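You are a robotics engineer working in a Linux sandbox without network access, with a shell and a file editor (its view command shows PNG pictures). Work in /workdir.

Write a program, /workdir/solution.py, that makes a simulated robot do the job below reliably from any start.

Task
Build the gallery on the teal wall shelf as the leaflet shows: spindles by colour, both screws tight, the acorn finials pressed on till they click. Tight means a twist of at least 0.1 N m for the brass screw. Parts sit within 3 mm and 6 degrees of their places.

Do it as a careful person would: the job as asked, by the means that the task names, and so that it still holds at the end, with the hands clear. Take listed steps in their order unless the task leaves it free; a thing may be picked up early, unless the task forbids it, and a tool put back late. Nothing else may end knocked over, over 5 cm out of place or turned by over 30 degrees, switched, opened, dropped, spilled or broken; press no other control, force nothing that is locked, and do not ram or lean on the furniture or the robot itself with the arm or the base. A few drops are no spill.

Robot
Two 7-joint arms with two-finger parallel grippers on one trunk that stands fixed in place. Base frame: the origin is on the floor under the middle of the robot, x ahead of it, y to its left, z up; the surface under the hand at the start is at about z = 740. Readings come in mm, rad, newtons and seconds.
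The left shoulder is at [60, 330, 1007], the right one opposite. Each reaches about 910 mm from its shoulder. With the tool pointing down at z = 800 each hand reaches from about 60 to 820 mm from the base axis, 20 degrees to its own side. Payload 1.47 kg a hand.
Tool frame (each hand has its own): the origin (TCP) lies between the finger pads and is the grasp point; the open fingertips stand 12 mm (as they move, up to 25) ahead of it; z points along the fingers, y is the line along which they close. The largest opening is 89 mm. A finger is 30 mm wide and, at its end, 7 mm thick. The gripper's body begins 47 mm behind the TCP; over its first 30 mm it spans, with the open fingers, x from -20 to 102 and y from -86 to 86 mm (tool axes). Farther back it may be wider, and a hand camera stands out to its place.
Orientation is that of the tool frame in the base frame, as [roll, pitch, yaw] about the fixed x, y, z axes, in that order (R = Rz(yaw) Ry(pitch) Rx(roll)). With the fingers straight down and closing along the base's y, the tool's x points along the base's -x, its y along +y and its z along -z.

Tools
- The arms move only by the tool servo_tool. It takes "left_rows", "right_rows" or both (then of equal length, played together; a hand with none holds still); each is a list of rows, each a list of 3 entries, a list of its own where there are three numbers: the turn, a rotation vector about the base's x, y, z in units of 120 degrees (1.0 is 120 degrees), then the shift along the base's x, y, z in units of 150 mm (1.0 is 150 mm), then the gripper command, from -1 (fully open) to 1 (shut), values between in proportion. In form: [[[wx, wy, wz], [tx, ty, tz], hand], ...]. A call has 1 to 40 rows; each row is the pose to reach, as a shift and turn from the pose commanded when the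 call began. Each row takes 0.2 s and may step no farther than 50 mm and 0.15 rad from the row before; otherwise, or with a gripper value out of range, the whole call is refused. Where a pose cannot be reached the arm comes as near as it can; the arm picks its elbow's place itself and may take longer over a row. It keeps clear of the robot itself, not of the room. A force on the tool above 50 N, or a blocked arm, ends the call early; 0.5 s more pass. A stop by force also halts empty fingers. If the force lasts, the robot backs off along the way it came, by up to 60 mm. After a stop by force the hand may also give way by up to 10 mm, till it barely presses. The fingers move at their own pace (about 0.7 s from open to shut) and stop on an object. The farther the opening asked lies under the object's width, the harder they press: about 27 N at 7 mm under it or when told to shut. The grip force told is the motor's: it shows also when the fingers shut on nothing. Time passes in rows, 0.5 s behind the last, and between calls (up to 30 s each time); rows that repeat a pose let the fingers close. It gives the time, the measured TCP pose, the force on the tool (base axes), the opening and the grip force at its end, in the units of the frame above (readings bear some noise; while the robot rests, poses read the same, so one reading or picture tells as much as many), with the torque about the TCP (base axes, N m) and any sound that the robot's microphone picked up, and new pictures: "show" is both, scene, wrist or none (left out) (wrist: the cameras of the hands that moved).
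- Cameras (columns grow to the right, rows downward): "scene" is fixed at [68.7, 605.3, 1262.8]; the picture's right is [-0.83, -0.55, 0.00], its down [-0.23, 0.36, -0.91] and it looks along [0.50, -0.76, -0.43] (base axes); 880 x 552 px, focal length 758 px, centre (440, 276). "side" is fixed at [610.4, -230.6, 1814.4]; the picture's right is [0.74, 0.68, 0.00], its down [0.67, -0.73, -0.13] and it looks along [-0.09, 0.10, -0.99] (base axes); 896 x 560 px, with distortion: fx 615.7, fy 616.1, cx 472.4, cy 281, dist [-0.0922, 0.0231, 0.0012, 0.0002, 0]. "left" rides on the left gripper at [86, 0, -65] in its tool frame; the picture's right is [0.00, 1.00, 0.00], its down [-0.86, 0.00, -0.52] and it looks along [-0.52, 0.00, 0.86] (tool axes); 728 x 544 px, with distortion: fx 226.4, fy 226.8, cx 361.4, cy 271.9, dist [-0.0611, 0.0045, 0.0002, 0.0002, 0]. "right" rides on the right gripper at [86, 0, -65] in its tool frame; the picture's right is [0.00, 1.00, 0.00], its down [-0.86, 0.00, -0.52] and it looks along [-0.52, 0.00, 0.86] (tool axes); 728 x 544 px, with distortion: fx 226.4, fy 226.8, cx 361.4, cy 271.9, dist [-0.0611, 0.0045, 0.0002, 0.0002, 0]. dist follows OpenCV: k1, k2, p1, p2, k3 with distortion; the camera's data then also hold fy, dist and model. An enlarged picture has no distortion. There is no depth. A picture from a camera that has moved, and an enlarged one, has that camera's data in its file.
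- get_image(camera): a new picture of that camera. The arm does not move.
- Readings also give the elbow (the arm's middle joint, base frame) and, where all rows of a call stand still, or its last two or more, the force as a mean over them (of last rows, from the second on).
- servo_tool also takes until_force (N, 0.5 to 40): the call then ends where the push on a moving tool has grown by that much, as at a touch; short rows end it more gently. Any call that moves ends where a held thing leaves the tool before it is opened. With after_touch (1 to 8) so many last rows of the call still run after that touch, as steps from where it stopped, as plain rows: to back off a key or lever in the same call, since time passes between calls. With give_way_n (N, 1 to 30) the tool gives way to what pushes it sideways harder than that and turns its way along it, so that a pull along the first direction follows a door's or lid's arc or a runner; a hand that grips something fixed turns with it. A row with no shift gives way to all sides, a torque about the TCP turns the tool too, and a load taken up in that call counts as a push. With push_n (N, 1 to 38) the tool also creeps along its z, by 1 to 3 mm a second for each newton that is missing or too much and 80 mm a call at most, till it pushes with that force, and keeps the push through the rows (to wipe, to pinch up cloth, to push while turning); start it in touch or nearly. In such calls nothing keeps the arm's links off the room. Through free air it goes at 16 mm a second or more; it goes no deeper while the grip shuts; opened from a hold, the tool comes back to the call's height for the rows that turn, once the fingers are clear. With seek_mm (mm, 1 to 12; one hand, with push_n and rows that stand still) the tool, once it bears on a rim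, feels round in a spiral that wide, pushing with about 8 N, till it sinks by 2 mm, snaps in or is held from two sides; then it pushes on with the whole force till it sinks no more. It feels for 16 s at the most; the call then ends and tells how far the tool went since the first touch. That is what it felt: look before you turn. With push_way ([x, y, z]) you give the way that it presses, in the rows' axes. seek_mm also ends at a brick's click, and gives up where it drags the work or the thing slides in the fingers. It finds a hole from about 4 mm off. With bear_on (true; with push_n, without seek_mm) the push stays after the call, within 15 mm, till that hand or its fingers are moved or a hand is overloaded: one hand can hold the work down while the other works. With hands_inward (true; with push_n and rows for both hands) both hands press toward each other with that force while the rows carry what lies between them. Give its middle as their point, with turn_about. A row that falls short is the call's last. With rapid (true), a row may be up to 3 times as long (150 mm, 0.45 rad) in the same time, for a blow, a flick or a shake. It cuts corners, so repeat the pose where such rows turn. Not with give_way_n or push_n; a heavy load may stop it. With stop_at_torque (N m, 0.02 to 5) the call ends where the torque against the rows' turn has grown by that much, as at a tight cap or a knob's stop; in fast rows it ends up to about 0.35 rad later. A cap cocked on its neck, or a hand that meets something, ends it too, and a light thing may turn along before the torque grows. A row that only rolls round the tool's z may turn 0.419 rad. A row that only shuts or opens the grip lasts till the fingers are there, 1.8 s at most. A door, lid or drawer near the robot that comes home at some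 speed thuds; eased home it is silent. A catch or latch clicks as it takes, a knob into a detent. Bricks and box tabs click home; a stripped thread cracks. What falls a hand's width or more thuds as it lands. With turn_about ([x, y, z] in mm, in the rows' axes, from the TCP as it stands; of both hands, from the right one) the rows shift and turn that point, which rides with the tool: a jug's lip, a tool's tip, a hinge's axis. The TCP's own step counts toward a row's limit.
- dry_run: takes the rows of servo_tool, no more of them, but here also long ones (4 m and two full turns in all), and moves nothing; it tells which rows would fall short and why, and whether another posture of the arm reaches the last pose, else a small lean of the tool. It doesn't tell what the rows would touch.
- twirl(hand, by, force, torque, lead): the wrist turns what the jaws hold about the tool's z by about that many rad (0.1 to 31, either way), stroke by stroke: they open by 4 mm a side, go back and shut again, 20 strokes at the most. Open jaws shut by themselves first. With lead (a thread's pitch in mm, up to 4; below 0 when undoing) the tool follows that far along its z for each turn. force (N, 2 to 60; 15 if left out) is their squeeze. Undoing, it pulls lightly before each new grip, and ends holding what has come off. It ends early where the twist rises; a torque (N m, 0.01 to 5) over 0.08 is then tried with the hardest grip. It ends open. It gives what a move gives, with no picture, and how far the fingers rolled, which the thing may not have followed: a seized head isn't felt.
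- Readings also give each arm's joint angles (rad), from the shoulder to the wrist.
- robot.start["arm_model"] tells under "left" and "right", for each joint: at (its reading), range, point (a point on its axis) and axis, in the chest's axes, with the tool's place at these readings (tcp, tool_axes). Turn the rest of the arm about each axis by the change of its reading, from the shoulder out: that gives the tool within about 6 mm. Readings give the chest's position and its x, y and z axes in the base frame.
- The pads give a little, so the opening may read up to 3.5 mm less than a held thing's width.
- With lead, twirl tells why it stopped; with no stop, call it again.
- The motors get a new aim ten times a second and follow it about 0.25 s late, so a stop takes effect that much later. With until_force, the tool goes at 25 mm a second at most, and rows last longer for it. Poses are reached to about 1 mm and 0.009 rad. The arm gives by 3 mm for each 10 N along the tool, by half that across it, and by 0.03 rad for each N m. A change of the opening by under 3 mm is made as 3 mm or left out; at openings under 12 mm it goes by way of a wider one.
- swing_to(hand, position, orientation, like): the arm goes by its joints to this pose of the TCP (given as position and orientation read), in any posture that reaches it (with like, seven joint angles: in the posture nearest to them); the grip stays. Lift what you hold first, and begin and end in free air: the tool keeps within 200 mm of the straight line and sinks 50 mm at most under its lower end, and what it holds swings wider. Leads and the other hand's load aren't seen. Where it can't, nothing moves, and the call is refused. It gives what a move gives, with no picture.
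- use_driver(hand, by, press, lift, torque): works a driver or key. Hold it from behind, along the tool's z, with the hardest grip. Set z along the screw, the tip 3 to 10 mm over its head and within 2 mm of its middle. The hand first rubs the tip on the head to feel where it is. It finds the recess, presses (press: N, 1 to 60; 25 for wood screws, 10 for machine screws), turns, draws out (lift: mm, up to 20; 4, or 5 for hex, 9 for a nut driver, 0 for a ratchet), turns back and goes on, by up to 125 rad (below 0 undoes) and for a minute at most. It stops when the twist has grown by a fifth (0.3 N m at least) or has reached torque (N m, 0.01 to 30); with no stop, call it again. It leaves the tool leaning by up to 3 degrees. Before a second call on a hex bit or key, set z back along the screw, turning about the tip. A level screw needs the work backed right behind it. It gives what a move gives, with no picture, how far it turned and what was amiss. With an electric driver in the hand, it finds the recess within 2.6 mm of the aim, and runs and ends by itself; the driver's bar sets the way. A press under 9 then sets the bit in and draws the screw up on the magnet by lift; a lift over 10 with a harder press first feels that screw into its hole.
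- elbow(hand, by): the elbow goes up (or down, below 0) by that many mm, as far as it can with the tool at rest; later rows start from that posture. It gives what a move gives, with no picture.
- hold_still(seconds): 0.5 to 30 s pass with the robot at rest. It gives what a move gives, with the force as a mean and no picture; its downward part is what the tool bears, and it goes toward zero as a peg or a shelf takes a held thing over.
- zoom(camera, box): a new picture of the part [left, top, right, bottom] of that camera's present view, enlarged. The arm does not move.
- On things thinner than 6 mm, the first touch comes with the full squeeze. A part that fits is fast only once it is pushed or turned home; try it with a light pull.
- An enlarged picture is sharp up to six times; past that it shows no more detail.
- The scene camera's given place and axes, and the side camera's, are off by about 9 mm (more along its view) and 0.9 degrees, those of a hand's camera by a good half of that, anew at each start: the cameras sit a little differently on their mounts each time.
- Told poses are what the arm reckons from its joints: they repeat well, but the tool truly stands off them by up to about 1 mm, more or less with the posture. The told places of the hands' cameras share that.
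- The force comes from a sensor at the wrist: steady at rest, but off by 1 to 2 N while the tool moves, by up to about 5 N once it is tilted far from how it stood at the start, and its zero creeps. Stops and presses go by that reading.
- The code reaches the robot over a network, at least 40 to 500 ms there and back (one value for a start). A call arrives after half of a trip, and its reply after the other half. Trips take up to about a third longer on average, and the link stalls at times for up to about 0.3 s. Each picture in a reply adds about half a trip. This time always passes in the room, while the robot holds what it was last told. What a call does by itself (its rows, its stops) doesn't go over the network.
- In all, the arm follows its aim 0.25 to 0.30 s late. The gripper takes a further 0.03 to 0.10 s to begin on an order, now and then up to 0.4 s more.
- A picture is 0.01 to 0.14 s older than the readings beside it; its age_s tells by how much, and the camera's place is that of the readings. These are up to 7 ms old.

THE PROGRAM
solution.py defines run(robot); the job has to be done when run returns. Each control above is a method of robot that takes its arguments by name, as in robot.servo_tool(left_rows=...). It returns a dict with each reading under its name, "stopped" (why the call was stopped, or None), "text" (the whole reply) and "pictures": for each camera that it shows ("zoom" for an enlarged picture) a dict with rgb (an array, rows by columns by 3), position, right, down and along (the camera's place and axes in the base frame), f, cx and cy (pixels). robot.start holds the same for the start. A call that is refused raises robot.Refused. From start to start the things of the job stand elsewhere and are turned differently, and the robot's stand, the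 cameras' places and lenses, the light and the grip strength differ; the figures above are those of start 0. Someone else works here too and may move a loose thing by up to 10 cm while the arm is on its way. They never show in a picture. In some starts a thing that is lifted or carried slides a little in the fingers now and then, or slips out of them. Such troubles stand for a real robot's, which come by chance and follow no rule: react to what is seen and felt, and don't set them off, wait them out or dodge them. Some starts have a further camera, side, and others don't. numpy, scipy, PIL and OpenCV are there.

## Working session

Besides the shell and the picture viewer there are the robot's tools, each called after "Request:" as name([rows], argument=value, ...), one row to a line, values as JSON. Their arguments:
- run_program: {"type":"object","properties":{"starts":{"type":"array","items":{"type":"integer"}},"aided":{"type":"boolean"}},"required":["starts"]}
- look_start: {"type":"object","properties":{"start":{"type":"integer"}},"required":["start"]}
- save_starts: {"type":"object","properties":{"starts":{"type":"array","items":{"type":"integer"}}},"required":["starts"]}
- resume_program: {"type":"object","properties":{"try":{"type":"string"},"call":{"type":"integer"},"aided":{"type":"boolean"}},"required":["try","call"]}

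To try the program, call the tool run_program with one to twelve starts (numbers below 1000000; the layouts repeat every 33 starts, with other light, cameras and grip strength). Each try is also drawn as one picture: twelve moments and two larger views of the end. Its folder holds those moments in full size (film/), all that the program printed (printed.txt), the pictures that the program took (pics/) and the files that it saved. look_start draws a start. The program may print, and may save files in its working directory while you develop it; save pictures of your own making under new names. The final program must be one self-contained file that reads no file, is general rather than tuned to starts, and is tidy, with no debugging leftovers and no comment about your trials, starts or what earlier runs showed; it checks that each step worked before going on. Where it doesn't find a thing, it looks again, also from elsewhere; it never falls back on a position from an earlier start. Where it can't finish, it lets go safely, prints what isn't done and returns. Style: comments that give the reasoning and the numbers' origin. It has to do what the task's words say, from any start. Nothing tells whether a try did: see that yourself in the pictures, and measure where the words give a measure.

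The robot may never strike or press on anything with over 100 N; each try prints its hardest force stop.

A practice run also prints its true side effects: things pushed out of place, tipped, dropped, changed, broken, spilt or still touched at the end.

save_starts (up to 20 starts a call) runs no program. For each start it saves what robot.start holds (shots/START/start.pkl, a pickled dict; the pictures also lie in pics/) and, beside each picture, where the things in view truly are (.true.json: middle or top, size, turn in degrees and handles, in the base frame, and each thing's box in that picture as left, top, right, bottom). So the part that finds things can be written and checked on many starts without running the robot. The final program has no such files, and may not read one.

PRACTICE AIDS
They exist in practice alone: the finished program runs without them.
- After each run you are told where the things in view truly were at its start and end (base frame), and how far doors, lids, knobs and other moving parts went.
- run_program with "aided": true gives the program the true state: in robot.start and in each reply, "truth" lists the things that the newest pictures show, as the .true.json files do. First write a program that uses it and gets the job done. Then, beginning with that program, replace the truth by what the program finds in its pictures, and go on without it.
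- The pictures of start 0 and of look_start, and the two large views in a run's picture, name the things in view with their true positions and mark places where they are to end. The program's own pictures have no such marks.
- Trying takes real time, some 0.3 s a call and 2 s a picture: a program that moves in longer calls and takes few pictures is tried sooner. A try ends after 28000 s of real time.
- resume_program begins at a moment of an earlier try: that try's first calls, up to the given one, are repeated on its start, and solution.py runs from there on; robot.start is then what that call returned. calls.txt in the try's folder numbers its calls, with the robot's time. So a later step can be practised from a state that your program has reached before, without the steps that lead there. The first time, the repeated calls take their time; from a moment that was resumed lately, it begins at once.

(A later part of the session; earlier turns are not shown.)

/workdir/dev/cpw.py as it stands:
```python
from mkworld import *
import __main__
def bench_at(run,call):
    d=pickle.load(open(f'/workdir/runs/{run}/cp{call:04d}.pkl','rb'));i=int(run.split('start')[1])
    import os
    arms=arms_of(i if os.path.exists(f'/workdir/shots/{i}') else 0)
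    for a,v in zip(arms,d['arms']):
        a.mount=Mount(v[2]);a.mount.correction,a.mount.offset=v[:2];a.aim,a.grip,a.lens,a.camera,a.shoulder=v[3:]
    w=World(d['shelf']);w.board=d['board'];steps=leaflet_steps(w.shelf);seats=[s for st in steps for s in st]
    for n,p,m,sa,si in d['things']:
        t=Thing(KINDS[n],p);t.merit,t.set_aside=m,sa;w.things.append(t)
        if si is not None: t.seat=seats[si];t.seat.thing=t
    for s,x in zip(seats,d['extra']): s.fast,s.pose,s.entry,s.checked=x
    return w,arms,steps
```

```bash
cd /workdir; cat src/i_screws.py src/j_run.py; cat dev/t_dv.py
```

```text
# ---------------------------------------------------------------------------------------------
# The screws: run down by the fingers, tightened with the screwdriver
# ---------------------------------------------------------------------------------------------
# On the 11 mm head the fingers slip at 0.1 to 0.13 N m, too near the twist asked for. The driver
# cannot be gripped from behind as it lies, nor reached so over the far screws. It is held across
# its handle instead and swung like a spanner, for the last part of a turn.

HEAD = SCREW_LENGTH - SHANK
DRIVER_TWIST = 0.15  # N m; the 0.1 that is asked for, and 0.05 for the noise of two readings
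HOVER = 40.0  # with the driver's tip this far over a head, the camera sees the two apart
BLADES = 12 * DEG  # the driver rests on one of its handle's flats, with the blades at this angle to the vertical
PLAY = 3 * DEG  # from being in line with the slots, the blades turn this far before they bear


def over_screw(arm, head):
    """The fingers pointing down at the head, tilted only as far as reach demands, the last joint mid-range."""
    for tilt in np.arange(0, 8.1, 0.5) * DEG:
        axes = tool_axes(azimuth(head - arm.shoulder), tilt)
        q, _ = arm.posture(frame(axes, head - (finger_tip(19) + 8) * axes[:, 2]))
        if q is not None and q[3] > STRETCHED + 0.15:
            q = np.r_[q[:6], 0]
            return arm.forward(q)[0] @ frame(origin=8 * UP), q
    raise Trouble("a screw is out of reach")


def run_down(bench, seats, _):
    """Twirls a screw down with the fingertips until they slip on its head."""
    seat = seats[0]
    arm, solids = bench.arm_for(seat.rim), bench.world.solids()
    pose, q = over_screw(arm, seat.rim)
    arm.set_grip(23)
    arm.go_over(shifted(pose, 20 * UP), q, solids, insist=True)
    # The head has to be on the tool's axis, and the pads begin 1.3 mm above the fingertips, which must
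    # therefore skim the rail. A picture gives the one, a touch the other.
    view = arm.look_at(seat.rim, 35)
    pose = shifted(pose, bench.measure_seat(view, Seat(FINIALS, frame(origin=seat.rim), HEAD))[:3, 3] - seat.rim)
    arm.move(shifted(pose, 5 * UP))
    if not arm.line(shifted(pose, -5 * UP), 2, until_force=2.5) or arm.pose[2, 3] > pose[2, 3] + 3:
        raise Trouble("the fingertips did not find the rail")
    log('touch', arm.pose[:3, 3] - pose[:3, 3], yt(pose))
    pose[2, 3] = arm.pose[2, 3]

    def roll(to, start_height, end_height):
        angles = np.linspace(azimuth((inverse(pose) @ arm.aimed)[:, 0]), to, 14)
        heights = np.linspace(start_height, end_height, 14)
        arm.servo([shifted(pose @ frame(rz(angle)), height * UP) for angle, height in zip(angles, heights)])

    # Six turns of the 1 mm thread take ten strokes of 4 rad, in each of which the head sinks by 0.64 mm.
    # Two more allow for slip; on the seated head the fingers only slide round.
    for _ in range(12):
        roll(-2.0, 0.9, 0.9)
        arm.set_grip(0)
        if abs(arm.opening - HOLDS[SCREW][0].width) < 2:
            roll(2.0, 0.9, 0.3)
        arm.set_grip(23)
        log('stroke', yaws_of(arm, seat))
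    arm.rise(25)
    down = Seat(SCREWS, shifted(seat.pose, (seat.entry - SHANK) * UP), SHANK)
    down.thing = seat.thing
    found = bench.look_into(down, arm)
    if found is None:
        bench.vacate(seat, None)
    if not down.has(found):
        raise Trouble("a screw does not run down")
    seat.pose, seat.entry, seat.thing.pose = down.pose, down.entry, down.pose


def look_past_driver(errand, radius):
    """Two pictures of the driver's tip and of the thing under it, which lies first to one side and then to the other."""
    arm, start, views = errand.arm, errand.arm.aimed, []
    for aside, back in ((1, 0), (-1, 8)):
        arm.move(shifted(start, aside * (radius + 10) * start[:3, 1] - back * unit(start[:3, 2] * (1, 1, 0))))
        views.append(arm.look_at(apply(arm.pose @ errand.held, -10 * UP), 40))
    return views


def measure_driver(views, held):
    """The driver's pose in the tool frame. It pivots between the pads, so its tip is looked for.

    The camera sees the shank nearly end on. Its edges are those that stay while the ground behind changes.
    """
    grip, eye = apply(held, np.mean(HOLDS[DRIVER][0].zone) * UP), apply(inverse(views[0].tool), views[0].eye)
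    shifts = np.stack(np.meshgrid(np.arange(-14, 14.1, 0.25), np.arange(-4, 4.1, 0.25)), -1).reshape(-1, 1, 2)
    tips = held[:3, 3] + shifts @ np.array([np.cross(EY, held[:3, 2]), EY])
    axes = unit(grip - tips)
    across = unit(np.cross(axes, tips - eye))

    def along(low, high):
        return tips + np.linspace(low, high, 14)[:, None] * axes

    def edge(points, way):
        a, b = (np.array([sample(view.lab, view.project(apply(view.tool, points + side * way))) for view in views])
                for side in (0.55, -0.55))
        return np.minimum(np.linalg.norm(a - b, axis=-1).min(0) / 12, 1).mean(1)

    def flanks(shank):
        return (edge(shank + 2.9 * across, across) + edge(shank - 2.9 * across, across)) / 2

    # The blade that points at the camera stands out from the middle of the end; the two at the sides mark the tip.
    end = edge(tips + np.array([-2.4, -2, -1.6, -1.2, 1.2, 1.6, 2, 2.4])[:, None] * across, np.cross(across, axes))
    # The handle's collar ends more sharply than the tip does, but nothing else is so red.
    band = np.hstack([along(-40, 22) + side * across for side in (-2.5, 2.5)])
    red = np.min([sample(view.tone, view.project(apply(view.tool, band)))[..., 0] for view in views], 0).max(1) > 0.5
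    scores = flanks(along(4, 35)) - flanks(along(-25, -5)) + end - red - np.abs(shifts[:, 0]) @ (0.015, 0.07)
    tip = tips[scores.argmax(), 0]
    log('driver', '%.2f %.2f' % (scores.max(), scores[np.linalg.norm(tips[:, 0] - tip, axis=1) > 2.5].max()), tip, shifts[scores.argmax(), 0])
    return frame(turn(np.cross(held[:3, 2], unit(grip - tip))) @ held[:3, :3], tip)


def find_cross(views, seat, others):
    """The middle of the top of a screw's head, and the azimuth of its cross."""
    guesses = [shifted(seat.pose, way) for way in np.vstack([np.zeros(3), circle(1.5, 6), circle(3, 10), circle(4.5, 14)])]
    poses = [fit(SCREW, guess, views, (1, 1, 0.1, 0.005, 0.005, 0.01), 1.2, others=others, pivot=seat.rim) for guess in guesses]
    share, pose = max(((agreement(SCREW, pose, views, others, 0.17)[0], pose) for pose in poses), key=lambda f: f[0])
    log('head', share, pose[:3, 3] - seat.pose[:3, 3])
    if share < 0.6:
        raise Trouble("a screw's head is not down on the rail")
    top = apply(pose, SCREW_LENGTH * UP)
    # The four slots notch the head's flat top out to a radius of 3.5 mm.
    slots, face = (np.mean([sample(view.lab, view.project(top + circle(r, 96))[None])[0] for r in radii for view in views], 0)
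                   for radii in ((3.1, 3.35), (4.0, 4.2)))
    return top, np.angle(np.linalg.norm(slots - face, axis=1) @ np.exp(8j * np.pi * np.arange(96) / 96)) / 4


def plan_swing(arm, held, top, flanks, solids):
    """The easiest swing that takes the blades through one of the azimuths `flanks`.

    Gives the driver's azimuth at its start, its size, and the arm's posture to start from.
    """
    best = np.inf, None
    for (before, beyond, price), flank in itertools.product(((18, 22, 0), (12, 18, 1), (8, 14, 2.5), (25, 12, 3)), flanks):
        start, size = flank + before * DEG, (before + beyond) * DEG
        poses = [frame(rz(angle), top) @ inverse(held) for angle in np.linspace(start, start - size, 5)]
        postures, tried = arm.postures(poses[0]), []
        costs = price + arm.strain(postures) + 0.1 * np.linalg.norm(postures - arm.joints, axis=1)
        for cost, q in sorted(zip(costs, postures), key=lambda option: option[0]):
            if cost < best[0] and all(np.abs(q - other).max() > 0.3 for other in tried):
                tried.append(q)
                path = [q]
                for a, b in zip(poses, poses[1:]):
                    path.append(None if path[-1] is None else arm.follow(a, b, path[-1]))
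                if all(q is not None and q[3] > STRETCHED + 0.2 and arm.link_room(q, solids) > 0 for q in path):
                    cost += np.ptp(arm.strain(path)) + 0.5 * np.linalg.norm(np.diff(path, axis=0), axis=1).sum()
                    best = min(best, (cost, (start, size, q)), key=lambda option: option[0])
    if best[1] is None:
        raise Trouble("the arm has no room to swing the screwdriver")
    log('swing', '%.1f %.0f %.0f' % (best[0], best[1][0] / DEG, best[1][1] / DEG), best[1][2])
    return best[1]


def tighten(bench, errand, seat):
    """Turns a finger-tight screw on with the driver, which the errand's hand holds, until it feels the twist."""
    arm, solids = errand.arm, bench.world.solids()
    rail = next(thing for thing in bench.world.things if thing.kind is RAILS)

    def with_tip_at(point, angle):
        return frame(rz(angle), point) @ inverse(errand.held)

    def look_from_start(top, flanks):
        angle, size, q = plan_swing(arm, errand.held, top, flanks, solids)
        arm.go_over(with_tip_at(top + HOVER * UP, angle), q, solids, insist=True)
        views = look_past_driver(errand, 5)
        errand.held = measure_driver(views, errand.held)
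        top, cross = find_cross(views, seat, rail.solids)
        log('CROSS', cross / DEG, yaws_of(arm, seat))
        return angle, size, top, cross

    def swing(by, **options):
        """Swings about the tip and gives the twist at rest; in motion the reading is up to 0.1 N m off."""
        start, count = arm.aimed, int(abs(by) / 0.05) + 1
        tip = (start @ errand.held)[:3, 3]
        arm.servo([turned(start, by * share * UP, tip) for share in np.arange(1, count + 1) / count], **options)
        log('swung', arm.reply['stopped'], (arm.pose @ errand.held)[:3, 3] - top)
        arm.call("hold_still", seconds=1.5)
        log('twist', arm.value('ft_torque'), arm.value('wrist_force'))
        return arm.value("ft_torque")[2]

    _, _, top, cross = look_from_start(seat.rim + HEAD * UP, np.arange(12) * 30 * DEG)
    for blades in BLADES + np.array([0, 0, 30, -30, 15, -15, 45]) * DEG:  # the handle may have rolled to another flat
        angle, size, top, cross = look_from_start(top, cross - blades - PLAY + np.arange(4) * np.pi / 2)
        arm.move(with_tip_at(top + HOVER / 2 * UP, angle), 10)
        arm.move(with_tip_at(top + 4 * UP, angle), 6)
        arm.line(with_tip_at(top - 12 * UP, angle), 2, until_force=4)
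        log('tip at', (arm.pose @ errand.held)[:3, 3] - top)
        arm.line(shifted(arm.aimed, -4 * UP))  # the arm's give makes this 6 N, which keeps the tip in the recess
        # A tip that still bore on the slots would lift the gallery, whose posts stand loose in the shelf.
        # Five degrees back it is free in its play, which also gives the sensor's zero.
        twist = swing(-size, stop_at_torque=0.5) - swing(5 * DEG)
        arm.rise(15, 3)
        log('TWIST', twist, yaws_of(arm, seat))
        if twist > DRIVER_TWIST:
            seat.fast = True
            return arm.rise(HOVER - 15)
    raise Trouble("the screwdriver does not get a screw tight")


# ---------------------------------------------------------------------------------------------
# The job
# ---------------------------------------------------------------------------------------------

PATIENCE = 10  # rounds without progress before a chore is given up


def fetch(bench, seats, setbacks):
    """Brings one part to one of these seats."""
    try:
        with bench.holding(seats, setbacks) as errand:
            bench.insert(errand)
    except NoGrip:
        standing = [thing for thing in bench.world.loose(seats[0].kind) if thing.kind is FERRULES and abs(thing.pose[2, 2]) > 0.95]
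        if not standing:
            raise
        tow(bench, standing[len(setbacks) % len(standing)], seats, setbacks)


def tow(bench, ferrule, seats, setbacks):
    """Slides a ferrule out from behind the backboard, with the screwdriver's tip in its bore."""
    slide, solids = plan_tow(bench.arms, ferrule, seats, bench.world), bench.world.solids(ferrule)
    hook = Seat(DRIVERS, frame(origin=ferrule.middle - 3 * UP), FERRULE_HEIGHT / 2 + 3, 80)  # over the backboard
    log('TOW', ferrule.middle, slide)
    with bench.holding([hook], setbacks) as errand:
        arm = errand.arm
        arm.go_over(shifted(tool_for(hook.pose, DRIVER, errand.held, errand.place), hook.hover), errand.q_place, solids)
        views = look_past_driver(errand, 11)
        errand.held = measure_driver(views, errand.held)
        guesses = [(0, shifted(ferrule.pose, way)) for way in (0 * UP, *circle(4, 6))]
        share, pose = max((best_fit(FERRULE, guesses, view, (2, 2, 0.2, 0.005, 0.005, 0.01), solids, tolerance=0.45, reach=2.5)
                           for view in views), key=lambda option: option[0])
        log('ferrule', share, pose[:3, 3] - ferrule.pose[:3, 3])
        if share < 0.6:
            raise Trouble("the ferrule is not under the screwdriver")
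        goal = tool_for(shifted(hook.pose, pose[:3, 3] - ferrule.pose[:3, 3]), DRIVER, errand.held, arm.aimed)
        arm.move(shifted(goal, hook.hover))
        arm.move(shifted(goal, (hook.entry + 3) * UP), 6)
        if feel_in(arm, shifted(goal, 3 * UP), 2.5, range(0, 60, 12)) > SEATED:
            raise Trouble("the screwdriver's tip does not go into the ferrule")
        start = arm.pose
        arm.line(shifted(start, slide), 6, until_force=6)
        ferrule.pose = shifted(pose, (arm.pose[:3, 3] - start[:3, 3]) * (1, 1, 0))
        log('towed', arm.pose[:3, 3] - start[:3, 3], arm.reply['stopped'])
        arm.rise(15, 3)
    bench.look_about(ferrule.middle, 200)


def review(bench, seats, _):
    """Looks along the spindles once more before the rail shuts them in."""
    arm = bench.face(seats[len(seats) // 2])
    for seat in seats:
        bench.confirm(seat, arm)
        seat.checked = True


def use_driver(bench, seats, setbacks):
    with bench.holding([Seat(DRIVERS, frame(origin=seats[0].rim + UP), HEAD, HOVER - HEAD)], setbacks) as errand:
        for seat in seats:
            tighten(bench, errand, seat)
    bench.inspect(errand)


def return_driver(bench, seats, setbacks):
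    """Takes the screwdriver up only to put it back, after it has slipped out or rolled away."""
    with bench.holding(seats, setbacks) as errand:
        pass
    bench.inspect(errand)


def press_home(bench, seats, _):
    """Presses on the tip of a finial that slid in the fingers before it clicked."""
    seat, solids = seats[0], bench.world.solids()
    tip = apply(seat.pose, FINIAL.high * UP)
    arm = bench.arm_for(tip)
    pose, q = over_screw(arm, tip)
    arm.set_grip(35)
    arm.go_over(shifted(pose, 20 * UP), q, solids)
    seen = bench.measure_seat(arm.look_at(seat.rim, 45), seat, seat.thing.solids.grown(0.5))
    pose, clicks = shifted(pose, seen[:3, 3] - seat.pose[:3, 3]), arm.clicks
    arm.set_grip(0)
    arm.move(shifted(pose, 10 * UP))
    if arm.line(shifted(pose, -3 * UP), 2, until_force=4):
        arm.press(FINIAL_PRESS + 4)
    log('pressed', arm.pose[:3, 3] - pose[:3, 3], arm.value('wrist_force'), arm.reply.get('heard'))
    seat.fast = arm.clicks > clicks
    arm.rise(20)
    arm.set_grip(35)
    if not seat.fast:
        bench.confirm(seat, arm)
        raise Trouble("a finial does not click")


def chores(bench):
    """What is still to do, in its order: the words for it, the function that does it, and the seats concerned."""
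    if not bench.steps:
        return [("find the shelf and the parts", lambda bench, _, setbacks: bench.get_ready(setbacks), [None])]
    posts, ferrules, spindles, rail, screws, finials = bench.steps
    home, drivers = bench.homes.get(DRIVERS), bench.world.loose(DRIVERS)
    astray = home is not None and all(furthest_move(DRIVER, home, driver.pose) > 35 for driver in drivers)

    def empty(seats):
        return [seat for seat in seats if seat.thing is None]

    return [chore for chore in (
        ("put in the posts", fetch, empty(posts)),
        ("put in the ferrules", fetch, empty(ferrules)),
        ("put in the spindles", fetch, empty(spindles)),
        ("check the spindles", review, [seat for seat in spindles if not seat.checked]),
        ("put on the rail", fetch, empty(rail)),
        ("put in the screws", fetch, empty(screws)),
        ("run the screws down", run_down, [seat for seat in screws if seat.entry != SHANK]),
        ("tighten the screws with the screwdriver", use_driver, [seat for seat in screws if not seat.fast]),
        ("put the screwdriver back", return_driver, [Seat(DRIVERS, home)] if astray else []),
        ("put on the finials", fetch, empty(finials)),
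        ("press the finials till they click", press_home, [seat for seat in finials if not seat.fast])) if chore[2]]


def build(bench):
    """Does the first open chore over and over. A setback can reopen an earlier one, which then comes first."""
    setbacks, rounds, least, given_up = [], 0, None, []
    while to_do := [chore for chore in chores(bench) if chore[1] not in given_up]:
        left = bool(not bench.steps), sum(len(seats) for _, _, seats in to_do)
        if least is None or left < least:
            setbacks, rounds, least = [], 0, left
        for arm in bench.arms:
            arm.snags, arm.tried = (arm.snags + arm.tried if setbacks else []), []
        _, do, seats = to_do[0]
        if rounds == PATIENCE:
            if do not in (use_driver, return_driver):  # finger-tight is about the twist asked for
                return
            given_up, least = given_up + [do], None
            continue
        rounds += 1
        checkpoint(bench)
        try:
            if bench.shelf_in_doubt:
                bench.shelf_in_doubt = False
                bench.follow_shelf()
            do(bench, seats, setbacks)
        except (Trouble, ValueError) as trouble:  # a fit to a picture that shows nothing can fail by its numbers
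            log('TROUBLE', trouble, last_error(trouble))
            print(f"Setback: {trouble}")
            setbacks.append(bench.focus)
            for arm in bench.arms:
                arm.aim = arm.told_pose


def run(robot):
    bench = Bench(robot)
    try:
        build(bench)
    finally:
        checkpoint(bench)
        for arm in bench.arms:
            with contextlib.suppress(Trouble):
                arm.park(bench.world.solids() if bench.steps else unknown_ground())
        left = [words for words, _, _ in chores(bench)]
        print("Not done: " + "; ".join(left) + "." if left else "The gallery is built.")
from cpw import *
from t_why import why
hold=HOLDS[DRIVER][0]
for r,c,mid,ax in (('024_start1',237,[823.29,-263.36,761.6],[0,-1,0.04]),('024_start18',447,[ 823.9,-412.1,762.26],[-0.01,-1,0.06])):
  w,arms,steps=bench_at(r,c)
  d=w.loose(DRIVERS)[0];print(r,c,d.middle,d.pose[:3,2],w.board_top)
  d.pose=turned(d.pose,np.cross(d.pose[:3,2],unit(np.array(ax))),d.middle);d.pose=shifted(d.pose,np.array(mid)-d.middle)
  for s in steps[4]:
    hook = Seat(DRIVERS, frame(origin=s.rim + UP), HEAD, HOVER - HEAD)
    e=plan(arms,d,[hook],w,arms);print(e and (e.cost,e.pick[:3,3]))
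  why(w,arms,d,[hook],HOLDS[DRIVER])
  arm=arms[1]
  for lean in (68*DEG,75*DEG):
    for base in hold.bases(DRIVER,d.pose):
        tool=base@hold.grips(lean)[1][0]
        if -0.7<tool[2,1]<0.1 and tool[2,2]<0:
            q,c=arm.posture(tool)
            i=first_clear(base@hold.grips(lean)[1],38,w.solids(d)+d.solids)
            print(round(lean/DEG),tool[:3,3],'skew %.2f'%tool[2,1],c,i,None if i is None else (hold.grips(lean)[0][i].round(2),[reachable(arm,base@hold.grips(lean)[1][i],l,w.solids(d)) is not None for l in (0,70)]))
```

```bash
cd /workdir; cat src/d_arm.py; cd dev; timeout 500 python3 t_dv.py
```

```text
# ---------------------------------------------------------------------------------------------
# The arms
# ---------------------------------------------------------------------------------------------

# The links with all joints at 0 and the joints' ranges, from robot.start["arm_model"].
UPPER_ARM, FOREARM, WRIST = np.array([[52.5, 0, 293.0], [-77.5, 0, 342.5], [-76.0, 0, 246.8]])
JOINT_LOW = np.array([-3.054, -2.024, -3.054, -0.052, -3.054, -1.658, -3.054])
JOINT_HIGH = np.array([3.054, 2.059, 3.054, 3.159, 3.054, 3.106, 3.054])
STRETCHED = np.arctan2(52.5, 293.0) + np.arctan2(77.5, 342.5)  # the elbow joint with the arm straight
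FULL_OPENING = 88.8
TRUNK = box((-200, 130), (-270, 270), (0, 1100))
LEVER = 400.0  # a shift by this much weighs like a turn by one radian


class Mount:
    """One hand's calibration: its camera's error, the arm's against the other arm, and the colour gains."""

    def __init__(self, gains):
        self.correction, self.offset, self.gains = np.eye(4), np.zeros(3), gains


_hand_points = {}


def hand_points(opening):
    """Points all over the hand (tool frame), and the gap that each is to keep from other things.

    The finger plates must work right down on a surface, so they are modelled closely, round corners
    and all; the rest is known less well and keeps more room.
    """
    key = round(opening)
    if key not in _hand_points:
        plates, links = finger_solids(opening)
        fine = plates.skin(4.1)
        corner = np.array([FINGER_HALF_WIDTH, finger_tip(opening)]) - FINGER_CORNER
        beyond = np.stack([np.abs(fine[:, 0]), fine[:, 2]], 1) - corner
        sharp = (beyond > 0).all(1)
        fine[sharp, 0] -= 0.3 * FINGER_CORNER * np.sign(fine[sharp, 0])
        fine[sharp, 2] -= 0.3 * FINGER_CORNER
        groups = [(fine, 0.0), (links.skin(8), 2.0), (HAND_BODY.skin(14), 5.0)]
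        _hand_points[key] = (np.concatenate([g for g, _ in groups]),
                             np.concatenate([np.full(len(g), gap) for g, gap in groups]))
    return _hand_points[key]


def hand_room(pose, opening, solids):
    """How much room the hand has at this pose, beyond the gaps it should keep."""
    points, gaps = hand_points(opening)
    near = solids.near(apply(pose, (20, 0, -90)), 190)
    return float((near.distance(apply(pose, points)) - gaps).min())


class Arm:
    """One arm: its kinematics, its moves and its camera. Poses are in the frame common to both arms."""

    def __init__(self, robot, name):
        self.robot, self.name = robot, name
        self.side = 1 if name == "left" else -1
        self.shoulder = np.array(robot.start["arm_model"][name]["point"][0]) + robot.start["chest position"]
        self.lens = robot.start["pictures"][name]
        self.mount = Mount(white_balance(self.lens["rgb"]))
        self.reading = self.reply = robot.start
        self.aim = self.told_pose  # the pose last commanded, from which servo rows count
        self.grip = FULL_OPENING  # the opening last commanded
        self.load = np.zeros((0, 3))  # points of what the hand holds, in the tool frame
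        self.camera = inverse(self.told_pose) @ camera_pose(self.lens)
        self.clicks = 0  # how many have been heard during this arm's moves
        self.tried, self.snags = [], []  # the tool's poses in the errand under way, and in those that went wrong

    # ----- readings

    def value(self, what):
        return np.array(self.reading[f"{self.name}_{what}"], float)

    @property
    def told_pose(self):
        return frame(Rotation.from_euler("xyz", self.value("orientation")).as_matrix(), self.value("position"))

    @property
    def pose(self):
        return shifted(self.told_pose, self.mount.offset)

    @property
    def joints(self):
        return self.value("joint angles")

    @property
    def opening(self):
        return float(self.value("gripper_width"))

    # ----- kinematics

    def forward(self, q):
        """The tool's pose at these joint angles, and the places of elbow and wrist."""
        s = -self.side
        upper = rz(s * q[0]) @ ry(q[1]) @ rz(s * q[2])
        fore = upper @ ry(q[3])
        last = fore @ rz(s * q[4]) @ ry(q[5])
        elbow = self.shoulder + self.mount.offset + upper @ UPPER_ARM
        wrist = elbow + fore @ FOREARM
        return frame(last @ rz(s * q[6] + np.pi), wrist + last @ WRIST), elbow, wrist

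    def jacobian(self, q):
        """The tool's pose, and for each joint (columns) the tool's shift in levers and its turn."""
        pose, elbow, wrist = self.forward(q)
        links = itertools.accumulate((ry(a) if i % 2 else rz(-self.side * a) for i, a in enumerate(q)), np.matmul)
        axes = np.array([link[:, 1] if i % 2 else -self.side * link[:, 2] for i, link in enumerate(links)])
        points = np.repeat([self.shoulder + self.mount.offset, elbow, wrist, pose[:3, 3]], (3, 1, 2, 1), 0)
        return pose, np.vstack([np.cross(axes, pose[:3, 3] - points).T / LEVER, axes.T])

    def postures(self, pose):
        """Joint angles that reach the pose, in closed form for each of many angles of the last joint."""
        s = -self.side
        q7 = np.linspace(JOINT_LOW[6], JOINT_HIGH[6], 120)
        last = pose[:3, :3] @ rz(-np.pi - s * q7)
        reach = pose[:3, 3] - last @ WRIST - self.shoulder - self.mount.offset
        a, b = np.linalg.norm(UPPER_ARM), np.linalg.norm(FOREARM)
        bend = ((reach ** 2).sum(1) - a * a - b * b) / (2 * a * b)
        q4 = np.arccos(np.clip(bend, -1, 1)) + STRETCHED
        seen = ry(-q4) @ UPPER_ARM + FOREARM  # shoulder to wrist, in the forearm's frame
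        # The forearm lies square to joint 6, at a known angle to the line from shoulder to wrist.
        hinge = last[:, :, 1]
        flat = reach - hinge * (reach * hinge).sum(1, keepdims=True)
        cos = seen[:, 2] / np.linalg.norm(flat, axis=1)
        ok = (np.abs(bend) < 1) & (np.abs(cos) < 1)
        q4, q7, last, reach, seen, hinge, flat, cos = (v[ok] for v in (q4, q7, last, reach, seen, hinge, flat, cos))
        found = []
        for swivel in (1, -1):
            z = unit(flat) * cos[:, None] + swivel * np.cross(hinge, unit(flat)) * np.sqrt(1 - cos ** 2)[:, None]
            x = (reach - seen[:, 2:] * z) / seen[:, :1]
            fore = np.stack([x, np.cross(z, x), z], -1)
            upper, wrist = fore @ ry(-q4), fore.transpose(0, 2, 1) @ last
            q5, q6 = np.arctan2(-wrist[:, 0, 1], wrist[:, 1, 1]), np.arctan2(-wrist[:, 2, 0], wrist[:, 2, 2])
            for lean in (1, -1):
                q1 = np.arctan2(lean * upper[:, 1, 2], lean * upper[:, 0, 2])
                q2 = lean * np.arccos(np.clip(upper[:, 2, 2], -1, 1))
                q3 = np.arctan2(lean * upper[:, 2, 1], -lean * upper[:, 2, 0])
                found.append(np.stack([s * q1, q2, s * q3, q4, s * q5, q6, q7], 1))
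        found = np.concatenate(found)
        return found[((found > JOINT_LOW + 0.06) & (found < JOINT_HIGH - 0.06)).all(1)]

    @staticmethod
    def strain(q):
        """How awkward postures are: elbow swung out or low, arm stretched or folded, joints near their ends."""
        q = np.atleast_2d(q)
        ends = np.maximum(0.35 - np.minimum(q - JOINT_LOW, JOINT_HIGH - q), 0).sum(1)
        return (0.6 * np.abs(q[:, 2]) + 0.25 * np.abs(q[:, 4]) + 0.5 * np.maximum(np.abs(q[:, 0]) - 1.0, 0) + 6 * ends
                + 4 * np.maximum(STRETCHED + 0.5 - q[:, 3], 0) + 0.5 * np.maximum(1.9 - q[:, 3], 0)
                + 3 * np.maximum(-0.5 - q[:, 5], 0))

    def posture(self, pose, near=None, pull=0.15):
        """The easiest posture for the pose and its cost; `pull` is the price of a radian away from `near`."""
        q = self.postures(pose)
        if not len(q):
            return None, np.inf
        cost = self.strain(q)
        if near is not None:
            cost = cost + pull * np.linalg.norm(q - near, axis=1)
        return q[cost.argmin()], float(cost.min())

    def link_room(self, q, solids):
        """Room about the forearm and wrist (50 mm in radius), also from the hand's own camera."""
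        pose, elbow, wrist = self.forward(q)
        share = np.linspace(0, 1, 9)[:, None]
        forearm = elbow + share * (wrist - elbow)
        points = np.vstack([forearm, wrist + share[::2] * (apply(pose, (0, 0, -230)) - wrist)])
        to_camera = np.linalg.norm(forearm - apply(pose, (94, 0, -79)), axis=1).min() - 75
        return min(float(solids.distance(points).min()) - 55, to_camera)

    # ----- moves

    def call(self, control, **arguments):
        try:
            self.reply = getattr(self.robot, control)(**arguments)
        except self.robot.Refused as refusal:
            raise Refusal(f"{control} was refused: {refusal}") from None
        self.reading = {**self.reading, **self.reply}
        self.clicks += any(sound in str(self.reply.get("heard")) for sound in ("snap", "click"))
        if len(self.load) and self.opening < 4:  # no part is that thin
            self.load, self.aim = np.zeros((0, 3)), self.told_pose
            raise Trouble(f"a part has slipped out of the {self.name} hand")
        return self.reply

    def servo(self, poses, **options):
        """Leads the tool through the poses, one a row; tells whether something ended the call early."""
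        rows = []
        for pose in poses:
            told = shifted(pose, -self.mount.offset)
            rows.append([(turn_between(self.aim, told) / (120 * DEG)).tolist(),
                         ((told[:3, 3] - self.aim[:3, 3]) / 150).tolist(), 1 - 2 * self.grip / FULL_OPENING])
        stopped = self.call("servo_tool", **{f"{self.name}_rows": rows}, **options)["stopped"]
        self.aim = self.told_pose if stopped or "push_n" in options else told
        return bool(stopped)

    @property
    def aimed(self):
        return shifted(self.aim, self.mount.offset)

    def line(self, goal, step=35.0, **options):
        """A straight move with `step` mm a row; tells whether it was ended early."""
        start = self.aimed
        count = np.ceil(max(np.linalg.norm(goal[:3, 3] - start[:3, 3]) / step,
                            np.linalg.norm(turn_between(start, goal)) / 0.13, 1))
        count = int(min(count, 40))
        return self.servo([blend(start, goal, (i + 1) / count) for i in range(count)], **options)

    def move(self, goal, step=35.0, **options):
        """A straight move that has to arrive."""
        for _ in range(2):
            if self.line(goal, step, **options):
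                break
            if np.linalg.norm(self.pose[:3, 3] - goal[:3, 3]) + 100 * np.linalg.norm(turn_between(self.pose, goal)) < 4:
                return
            self.aim = self.told_pose
        raise Trouble(f"the {self.name} hand did not arrive: {self.reply['stopped'] or 'out of reach'}")

    def rise(self, height, step=15.0):
        self.move(shifted(self.aimed, height * UP), step)

    def press(self, force):
        """Bears down with that force for three seconds, and eases off; the arm gives too much to press by distance."""
        for rows, push in ((15, force), (10, 4)):
            self.servo([self.aimed] * rows, push_n=push, push_way=[0, 0, -1])

        self.grip = float(np.clip(opening, 0, FULL_OPENING))
        self.servo([self.aimed])

    def swing(self, q, splits=3):
        """A move by the joints. The robot turns down some long ones, which then go in halves."""
        told = shifted(self.forward(q)[0], -self.mount.offset)
        try:
            self.call("swing_to", hand=self.name, position=told[:3, 3].tolist(), like=q.tolist(),
                      orientation=Rotation.from_matrix(told[:3, :3]).as_euler("xyz").tolist())
        except Refusal:
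            if not splits:
                raise
            self.swing((self.joints + q) / 2, splits - 1)
            return self.swing(q, splits - 1)
        self.aim = self.told_pose if self.reply["stopped"] else told
        if self.reply["stopped"]:
            raise Trouble(f"the {self.name} arm was stopped: {self.reply['stopped']}")

    def go_over(self, pose, q, solids, **options):
        """Travels to a pose that lies a little above the one for which posture q was planned."""
        q = self.posture(pose, q, pull=2)[0]
        if q is None:
            raise Trouble(f"the {self.name} hand cannot get there")
        self.travel(pose, q, solids, **options)

    def room(self, pose, solids):
        """The room of the hand and of its load at this pose."""
        opening, solids = self.opening if len(self.load) else self.grip, solids + TRUNK
        return min(hand_room(pose, opening, solids), float(solids.distance(apply(pose, self.load)).min(initial=1e4)))

    def line_is_clear(self, start, goal, solids, margin):
        """Whether a straight move keeps the margin, or at least the room that its tighter end has."""
        count = int(max(np.linalg.norm(goal[:3, 3] - start[:3, 3]) / 12,
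                        np.linalg.norm(turn_between(start, goal)) / 0.1)) + 2
        rooms = [self.room(blend(start, goal, share), solids) for share in np.linspace(0, 1, count)]
        return min(rooms) >= min(margin, rooms[0] - 0.5, rooms[-1] - 0.5)

    def trace(self, start, goal, q):
        """The postures along a straight move from posture q, or None if the arm cannot make it.

        The robot leads the tool with the least motion of the joints, and so does this.
        """
        count = int(max(np.linalg.norm(goal[:3, 3] - start[:3, 3]) / 30,
                        np.linalg.norm(turn_between(start, goal)) / 0.15)) + 2
        path = [q]
        for share in np.linspace(0, 1, count)[1:]:
            target = blend(start, goal, share)
            for _ in range(8):
                pose, jacobian = self.jacobian(q)
                error = np.r_[(target[:3, 3] - pose[:3, 3]) / LEVER, turn_between(pose, target)]
                if np.linalg.norm(error) < 0.002:
                    break
                q = q + jacobian.T @ np.linalg.solve(jacobian @ jacobian.T + 3e-4 * np.eye(6), error)
                q = np.clip(q, JOINT_LOW + 0.04, JOINT_HIGH - 0.04)
            else:
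                return None
            if np.abs(q - path[-1]).max() > 0.7:  # too near a singular posture
                return None
            path.append(q)
        return path

    def follow(self, start, goal, q):
        path = self.trace(start, goal, q)
        return None if path is None else path[-1]

    def raised(self, pose, q, level):
        """The pose lifted to that level or as near as a straight move gets, drawn in as far as reach demands."""
        inward = unit((self.shoulder - pose[:3, 3]) * (1, 1, 0))
        for lift, draw in itertools.product(np.arange(level - pose[2, 3], 0, -30), (0, 20, 45, 80)):
            high = shifted(pose, lift * UP + draw * inward)
            q_high = self.follow(pose, high, q)
            if q_high is not None and (q_high[3] > STRETCHED + 0.25 or draw == 80):
                return high, q_high
        return pose, q

    def swings(self, q_start, q_end):
        """Postures along a joint move, so close that swing_to's own limits leave each leg as it is."""
        path = np.array([self.forward(q)[0][:3, 3] for q in np.linspace(q_start, q_end, 9)])
        bulge = np.linalg.norm(path - np.linspace(path[0], path[-1], 9), axis=1).max()
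        if bulge < 120 and path[:, 2].min() > min(path[0, 2], path[-1, 2]) - 30:
            return [q_end]
        middle = (q_start + q_end) / 2
        return self.swings(q_start, middle) + self.swings(middle, q_end)

    def detours(self, q_start, q_end):
        """Easy postures high over the way between two others, the least roundabout first."""
        a, b = (self.forward(q)[0][:3, 3] for q in (q_start, q_end))
        found = []
        for share, yaw in itertools.product((0, 0.5, 1), np.arange(8) * 45 * DEG):
            place = np.r_[(0.7 * (a + share * (b - a)) + 0.3 * (self.shoulder + 350 * EX))[:2], 1020]
            found.append(self.posture(frame(tool_axes(yaw), place), (q_start + q_end) / 2, pull=0.5)[0])
        return sorted((q for q in found if q is not None),
                      key=lambda q: np.linalg.norm(q - q_start) + np.linalg.norm(q - q_end))

    def travel(self, goal, q_goal, solids, margin=14.0, insist=False):
        """Goes to a pose in free air by the lowest way: up, across in a line or by the joints, and down.

        A line may end in another posture than the one given, if that is about as easy and none insists.
        """
        def line_serves(a, b, q, q_wanted):
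            path = self.trace(a, b, q)
            if path is None or np.abs(np.diff(path, axis=0)).max() > 0.4:
                return False
            easy = not insist and self.strain(path[-1])[0] < self.strain(q_wanted)[0] + 0.5
            return ((easy or np.abs(path[-1] - q_wanted).max() < 0.25)
                    and all(self.link_room(q, solids) > 0 for q in path[1:]) and self.line_is_clear(a, b, solids, margin))

        def swing_serves(a, b):
            return all(self.room(self.forward(q)[0], solids) > margin and self.link_room(q, solids) > 0
                       for q in np.linspace(a, b, int(np.abs(b - a).max() / 0.05) + 3))

        def ways():
            """Each way's high start and high end, and the postures to swing through between them."""
            ends = []
            for level in min(start[2, 3], goal[2, 3]) + np.array([0, 25, 50, 80, 110, 150, 200, 260]):
                (up, q_up), (over, q_over) = self.raised(start, q_start, level), self.raised(goal, q_goal, level)
                if (min(self.room(up, solids), self.room(over, solids)) >= margin
                        and self.line_is_clear(start, up, solids, 4) and self.line_is_clear(over, goal, solids, 4)):
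                    ends.append((up, q_up, over, q_over))
                    if line_serves(up, over, q_up, q_over):
                        yield up, over, []
                    if swing_serves(q_up, q_over):
                        yield up, over, self.swings(q_up, q_over)
            for up, q_up, over, q_over in ends[::-2]:
                for via in self.detours(q_up, q_over):
                    if swing_serves(q_up, via) and swing_serves(via, q_over):
                        yield up, over, self.swings(q_up, via) + self.swings(via, q_over)
            raise Trouble(f"no free way for the {self.name} hand")

        start, q_start = self.aimed, self.joints
        if np.linalg.norm(goal[:3, 3] - start[:3, 3]) < 200 and line_serves(start, goal, q_start, q_goal):
            return self.move(goal)
        up, over, postures = next(ways())
        if up is not start:
            self.move(up)
        for q in postures:
            self.swing(q)
        if not postures:
            self.move(over)
        if over is not goal:
            self.move(goal)

    # ----- the camera

    def eye_pose(self, pose):
        return pose @ self.camera @ self.mount.correction

    def look(self, points):
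        """An enlarged picture that takes in these points, as far as the camera's field allows.

        The camera's place is reckoned from the tool's, which is read once the arm has settled. The
        place told with the picture has an offset of its own, which would not turn with the hand.
        """
        self.call("hold_still", seconds=0.5)
        local = apply(inverse(self.eye_pose(self.pose)), points)
        flat = np.clip(local[:, :2] / np.maximum(local[:, 2:], 1), -1.8, 1.8)
        square = (flat ** 2).sum(1, keepdims=True)
        k1, k2 = self.lens["dist"][:2] if self.lens.get("dist") is not None else (0, 0)
        pixels = flat * (1 + k1 * square + k2 * square ** 2) * self.lens["f"] + (self.lens["cx"], self.lens["cy"])
        size = np.array(self.lens["rgb"].shape[1::-1], float)
        low, high = np.clip(pixels.min(0), 0, size), np.clip(pixels.max(0), 0, size)
        half = size / 2 * np.clip(1.1 * ((high - low) / size).max(), 1 / 6, 1)  # six times is the last sharp step
        middle = np.clip((low + high) / 2, half, size - half)
        reply = self.call("zoom", camera=self.name, box=np.r_[middle - half, middle + half].tolist())
        return View(reply["pictures"]["zoom"], self)

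    def look_at(self, centre, radius):
        return self.look(centre + radius * np.vstack([self.eye_pose(self.pose)[:3, :2].T * s for s in (1, -1)]))

    def lookout(self, eye, target, solids, yaws=np.arange(24) * 15 * DEG, near=None):
        """The easiest pose, and posture, that has the camera at `eye` and the target clear of the fingers."""
        options = []
        for yaw, off_axis in itertools.product(yaws, (12 * DEG, 0.0, 24 * DEG)):
            # The fingers come into the picture 10 degrees below its middle, so the target goes above that.
            along = unit(target - eye)
            right = unit(np.cross(along, -(rz(yaw) @ EX)) * -1)
            camera = frame(np.stack([right, np.cross(along, right), along], 1) @ turn(-off_axis * EX), eye)
            pose = camera @ inverse(self.camera @ self.mount.correction)
            q, cost = self.posture(pose, self.joints if near is None else near, pull=0.35)
            if q is not None:
                options.append((cost + 2 * abs(off_axis - 12 * DEG), pose, q))
        for _, pose, q in sorted(options, key=lambda option: option[0]):
            if self.room(pose, solids) > 15 and self.link_room(q, solids) > 0:
                return pose, q
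        return None, None

    def look_from_above(self, target, height, solids, **options):
        """Brings the camera over the target, or as nearly so as the arm can."""
        inward = unit((self.shoulder - target) * (1, 1, 0))
        for lean, rise in itertools.product((0, 0.15, 0.3, 0.5), (1, 1.3)):
            pose, q = self.lookout(target + rise * height * (UP + lean * inward), target, solids, **options)
            if pose is not None:
                return self.travel(pose, q, solids)
        raise Trouble(f"the {self.name} camera cannot get over that place")

    def park(self, solids):
        """Out to its own side, clear of the other arm and of the work."""
        pose = frame(tool_axes(self.side * 60 * DEG), self.shoulder + (230, self.side * 290, 20))
        if np.linalg.norm(self.pose[:3, 3] - pose[:3, 3]) > 30:
            self.travel(pose, self.posture(pose)[0], solids)
024_start1 237 [ 823.06 -263.27  762.33] [-0.01 -1.    0.07] 749.58595316261
None
None
right Hold lean 68 picks 1 places 8 high 534 534 room (np.float64(-1.1), 258, 1, (np.float64(15.0), np.float64(26.0), np.float64(23.0))) pick inf place None
right Hold lean 75 picks 1 places 8 high 523 523 room (np.float64(-0.7), 108, 1, (np.float64(12.0), np.float64(26.0), np.float64(24.0))) pick inf place None
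68 [ 823.29 -319.16  773.73] skew -0.00 inf 18 (np.float64(0.04), [False, False])
68 [ 822.   -319.17  773.64] skew -0.13 inf 112 (np.float64(0.25), [False, False])
68 [ 820.73 -319.18  773.39] skew -0.26 0.8300839820238879 None None
68 [ 819.51 -319.2   772.98] skew -0.38 0.5634860774149366 None None
68 [ 818.35 -319.22  772.41] skew -0.50 0.5314924638341851 None None
68 [ 817.27 -319.25  771.69] skew -0.61 0.5825660286422061 None None
75 [ 823.29 -317.91  774.09] skew -0.00 inf 8 (np.float64(0.03), [False, False])
75 [ 821.95 -317.92  774.  ] skew -0.13 inf 32 (np.float64(0.06), [False, False])
75 [ 820.62 -317.93  773.74] skew -0.26 0.5806287624650792 None None
75 [ 819.35 -317.95  773.31] skew -0.38 0.4817793902878294 None None
75 [ 818.14 -317.97  772.71] skew -0.50 0.4548877643515057 None None
75 [ 817.02 -318.    771.97] skew -0.61 0.4632617582216246 None None
024_start18 447 [ 823.33 -411.95  761.69] [-0.01 -1.    0.08] 749.1004025630372
None
None
right Hold lean 75 picks 1 places 11 high 523 523 room (np.float64(1.8), 108, 1, (np.float64(12.0), np.float64(26.0), np.float64(24.0))) pick inf place None
68 [ 823.34 -467.65  775.5 ] skew 0.00 inf 4 (np.float64(0.02), [False, False])
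68 [ 822.05 -467.64  775.41] skew -0.13 inf 40 (np.float64(0.07), [False, False])
68 [ 820.79 -467.64  775.16] skew -0.26 inf 162 (np.float64(0.39), [False, False])
68 [ 819.56 -467.66  774.75] skew -0.38 0.9540657026557389 None None
68 [ 818.4  -467.68  774.18] skew -0.50 0.6029440438021386 None None
68 [ 817.32 -467.71  773.46] skew -0.61 0.6148619582813004 None None
75 [ 823.36 -466.39  775.84] skew 0.00 inf 0 (np.float64(0.0), [False, False])
75 [ 822.01 -466.38  775.75] skew -0.13 inf 14 (np.float64(0.04), [False, False])
75 [ 820.69 -466.39  775.49] skew -0.26 2.568864705265148 60 (np.float64(0.11), [False, False])
75 [ 819.41 -466.4   775.05] skew -0.38 0.5902583193473836 None None
75 [ 818.21 -466.42  774.46] skew -0.50 0.5244926727156669 None None
75 [ 817.08 -466.46  773.71] skew -0.61 0.5477444752193658 None None
```

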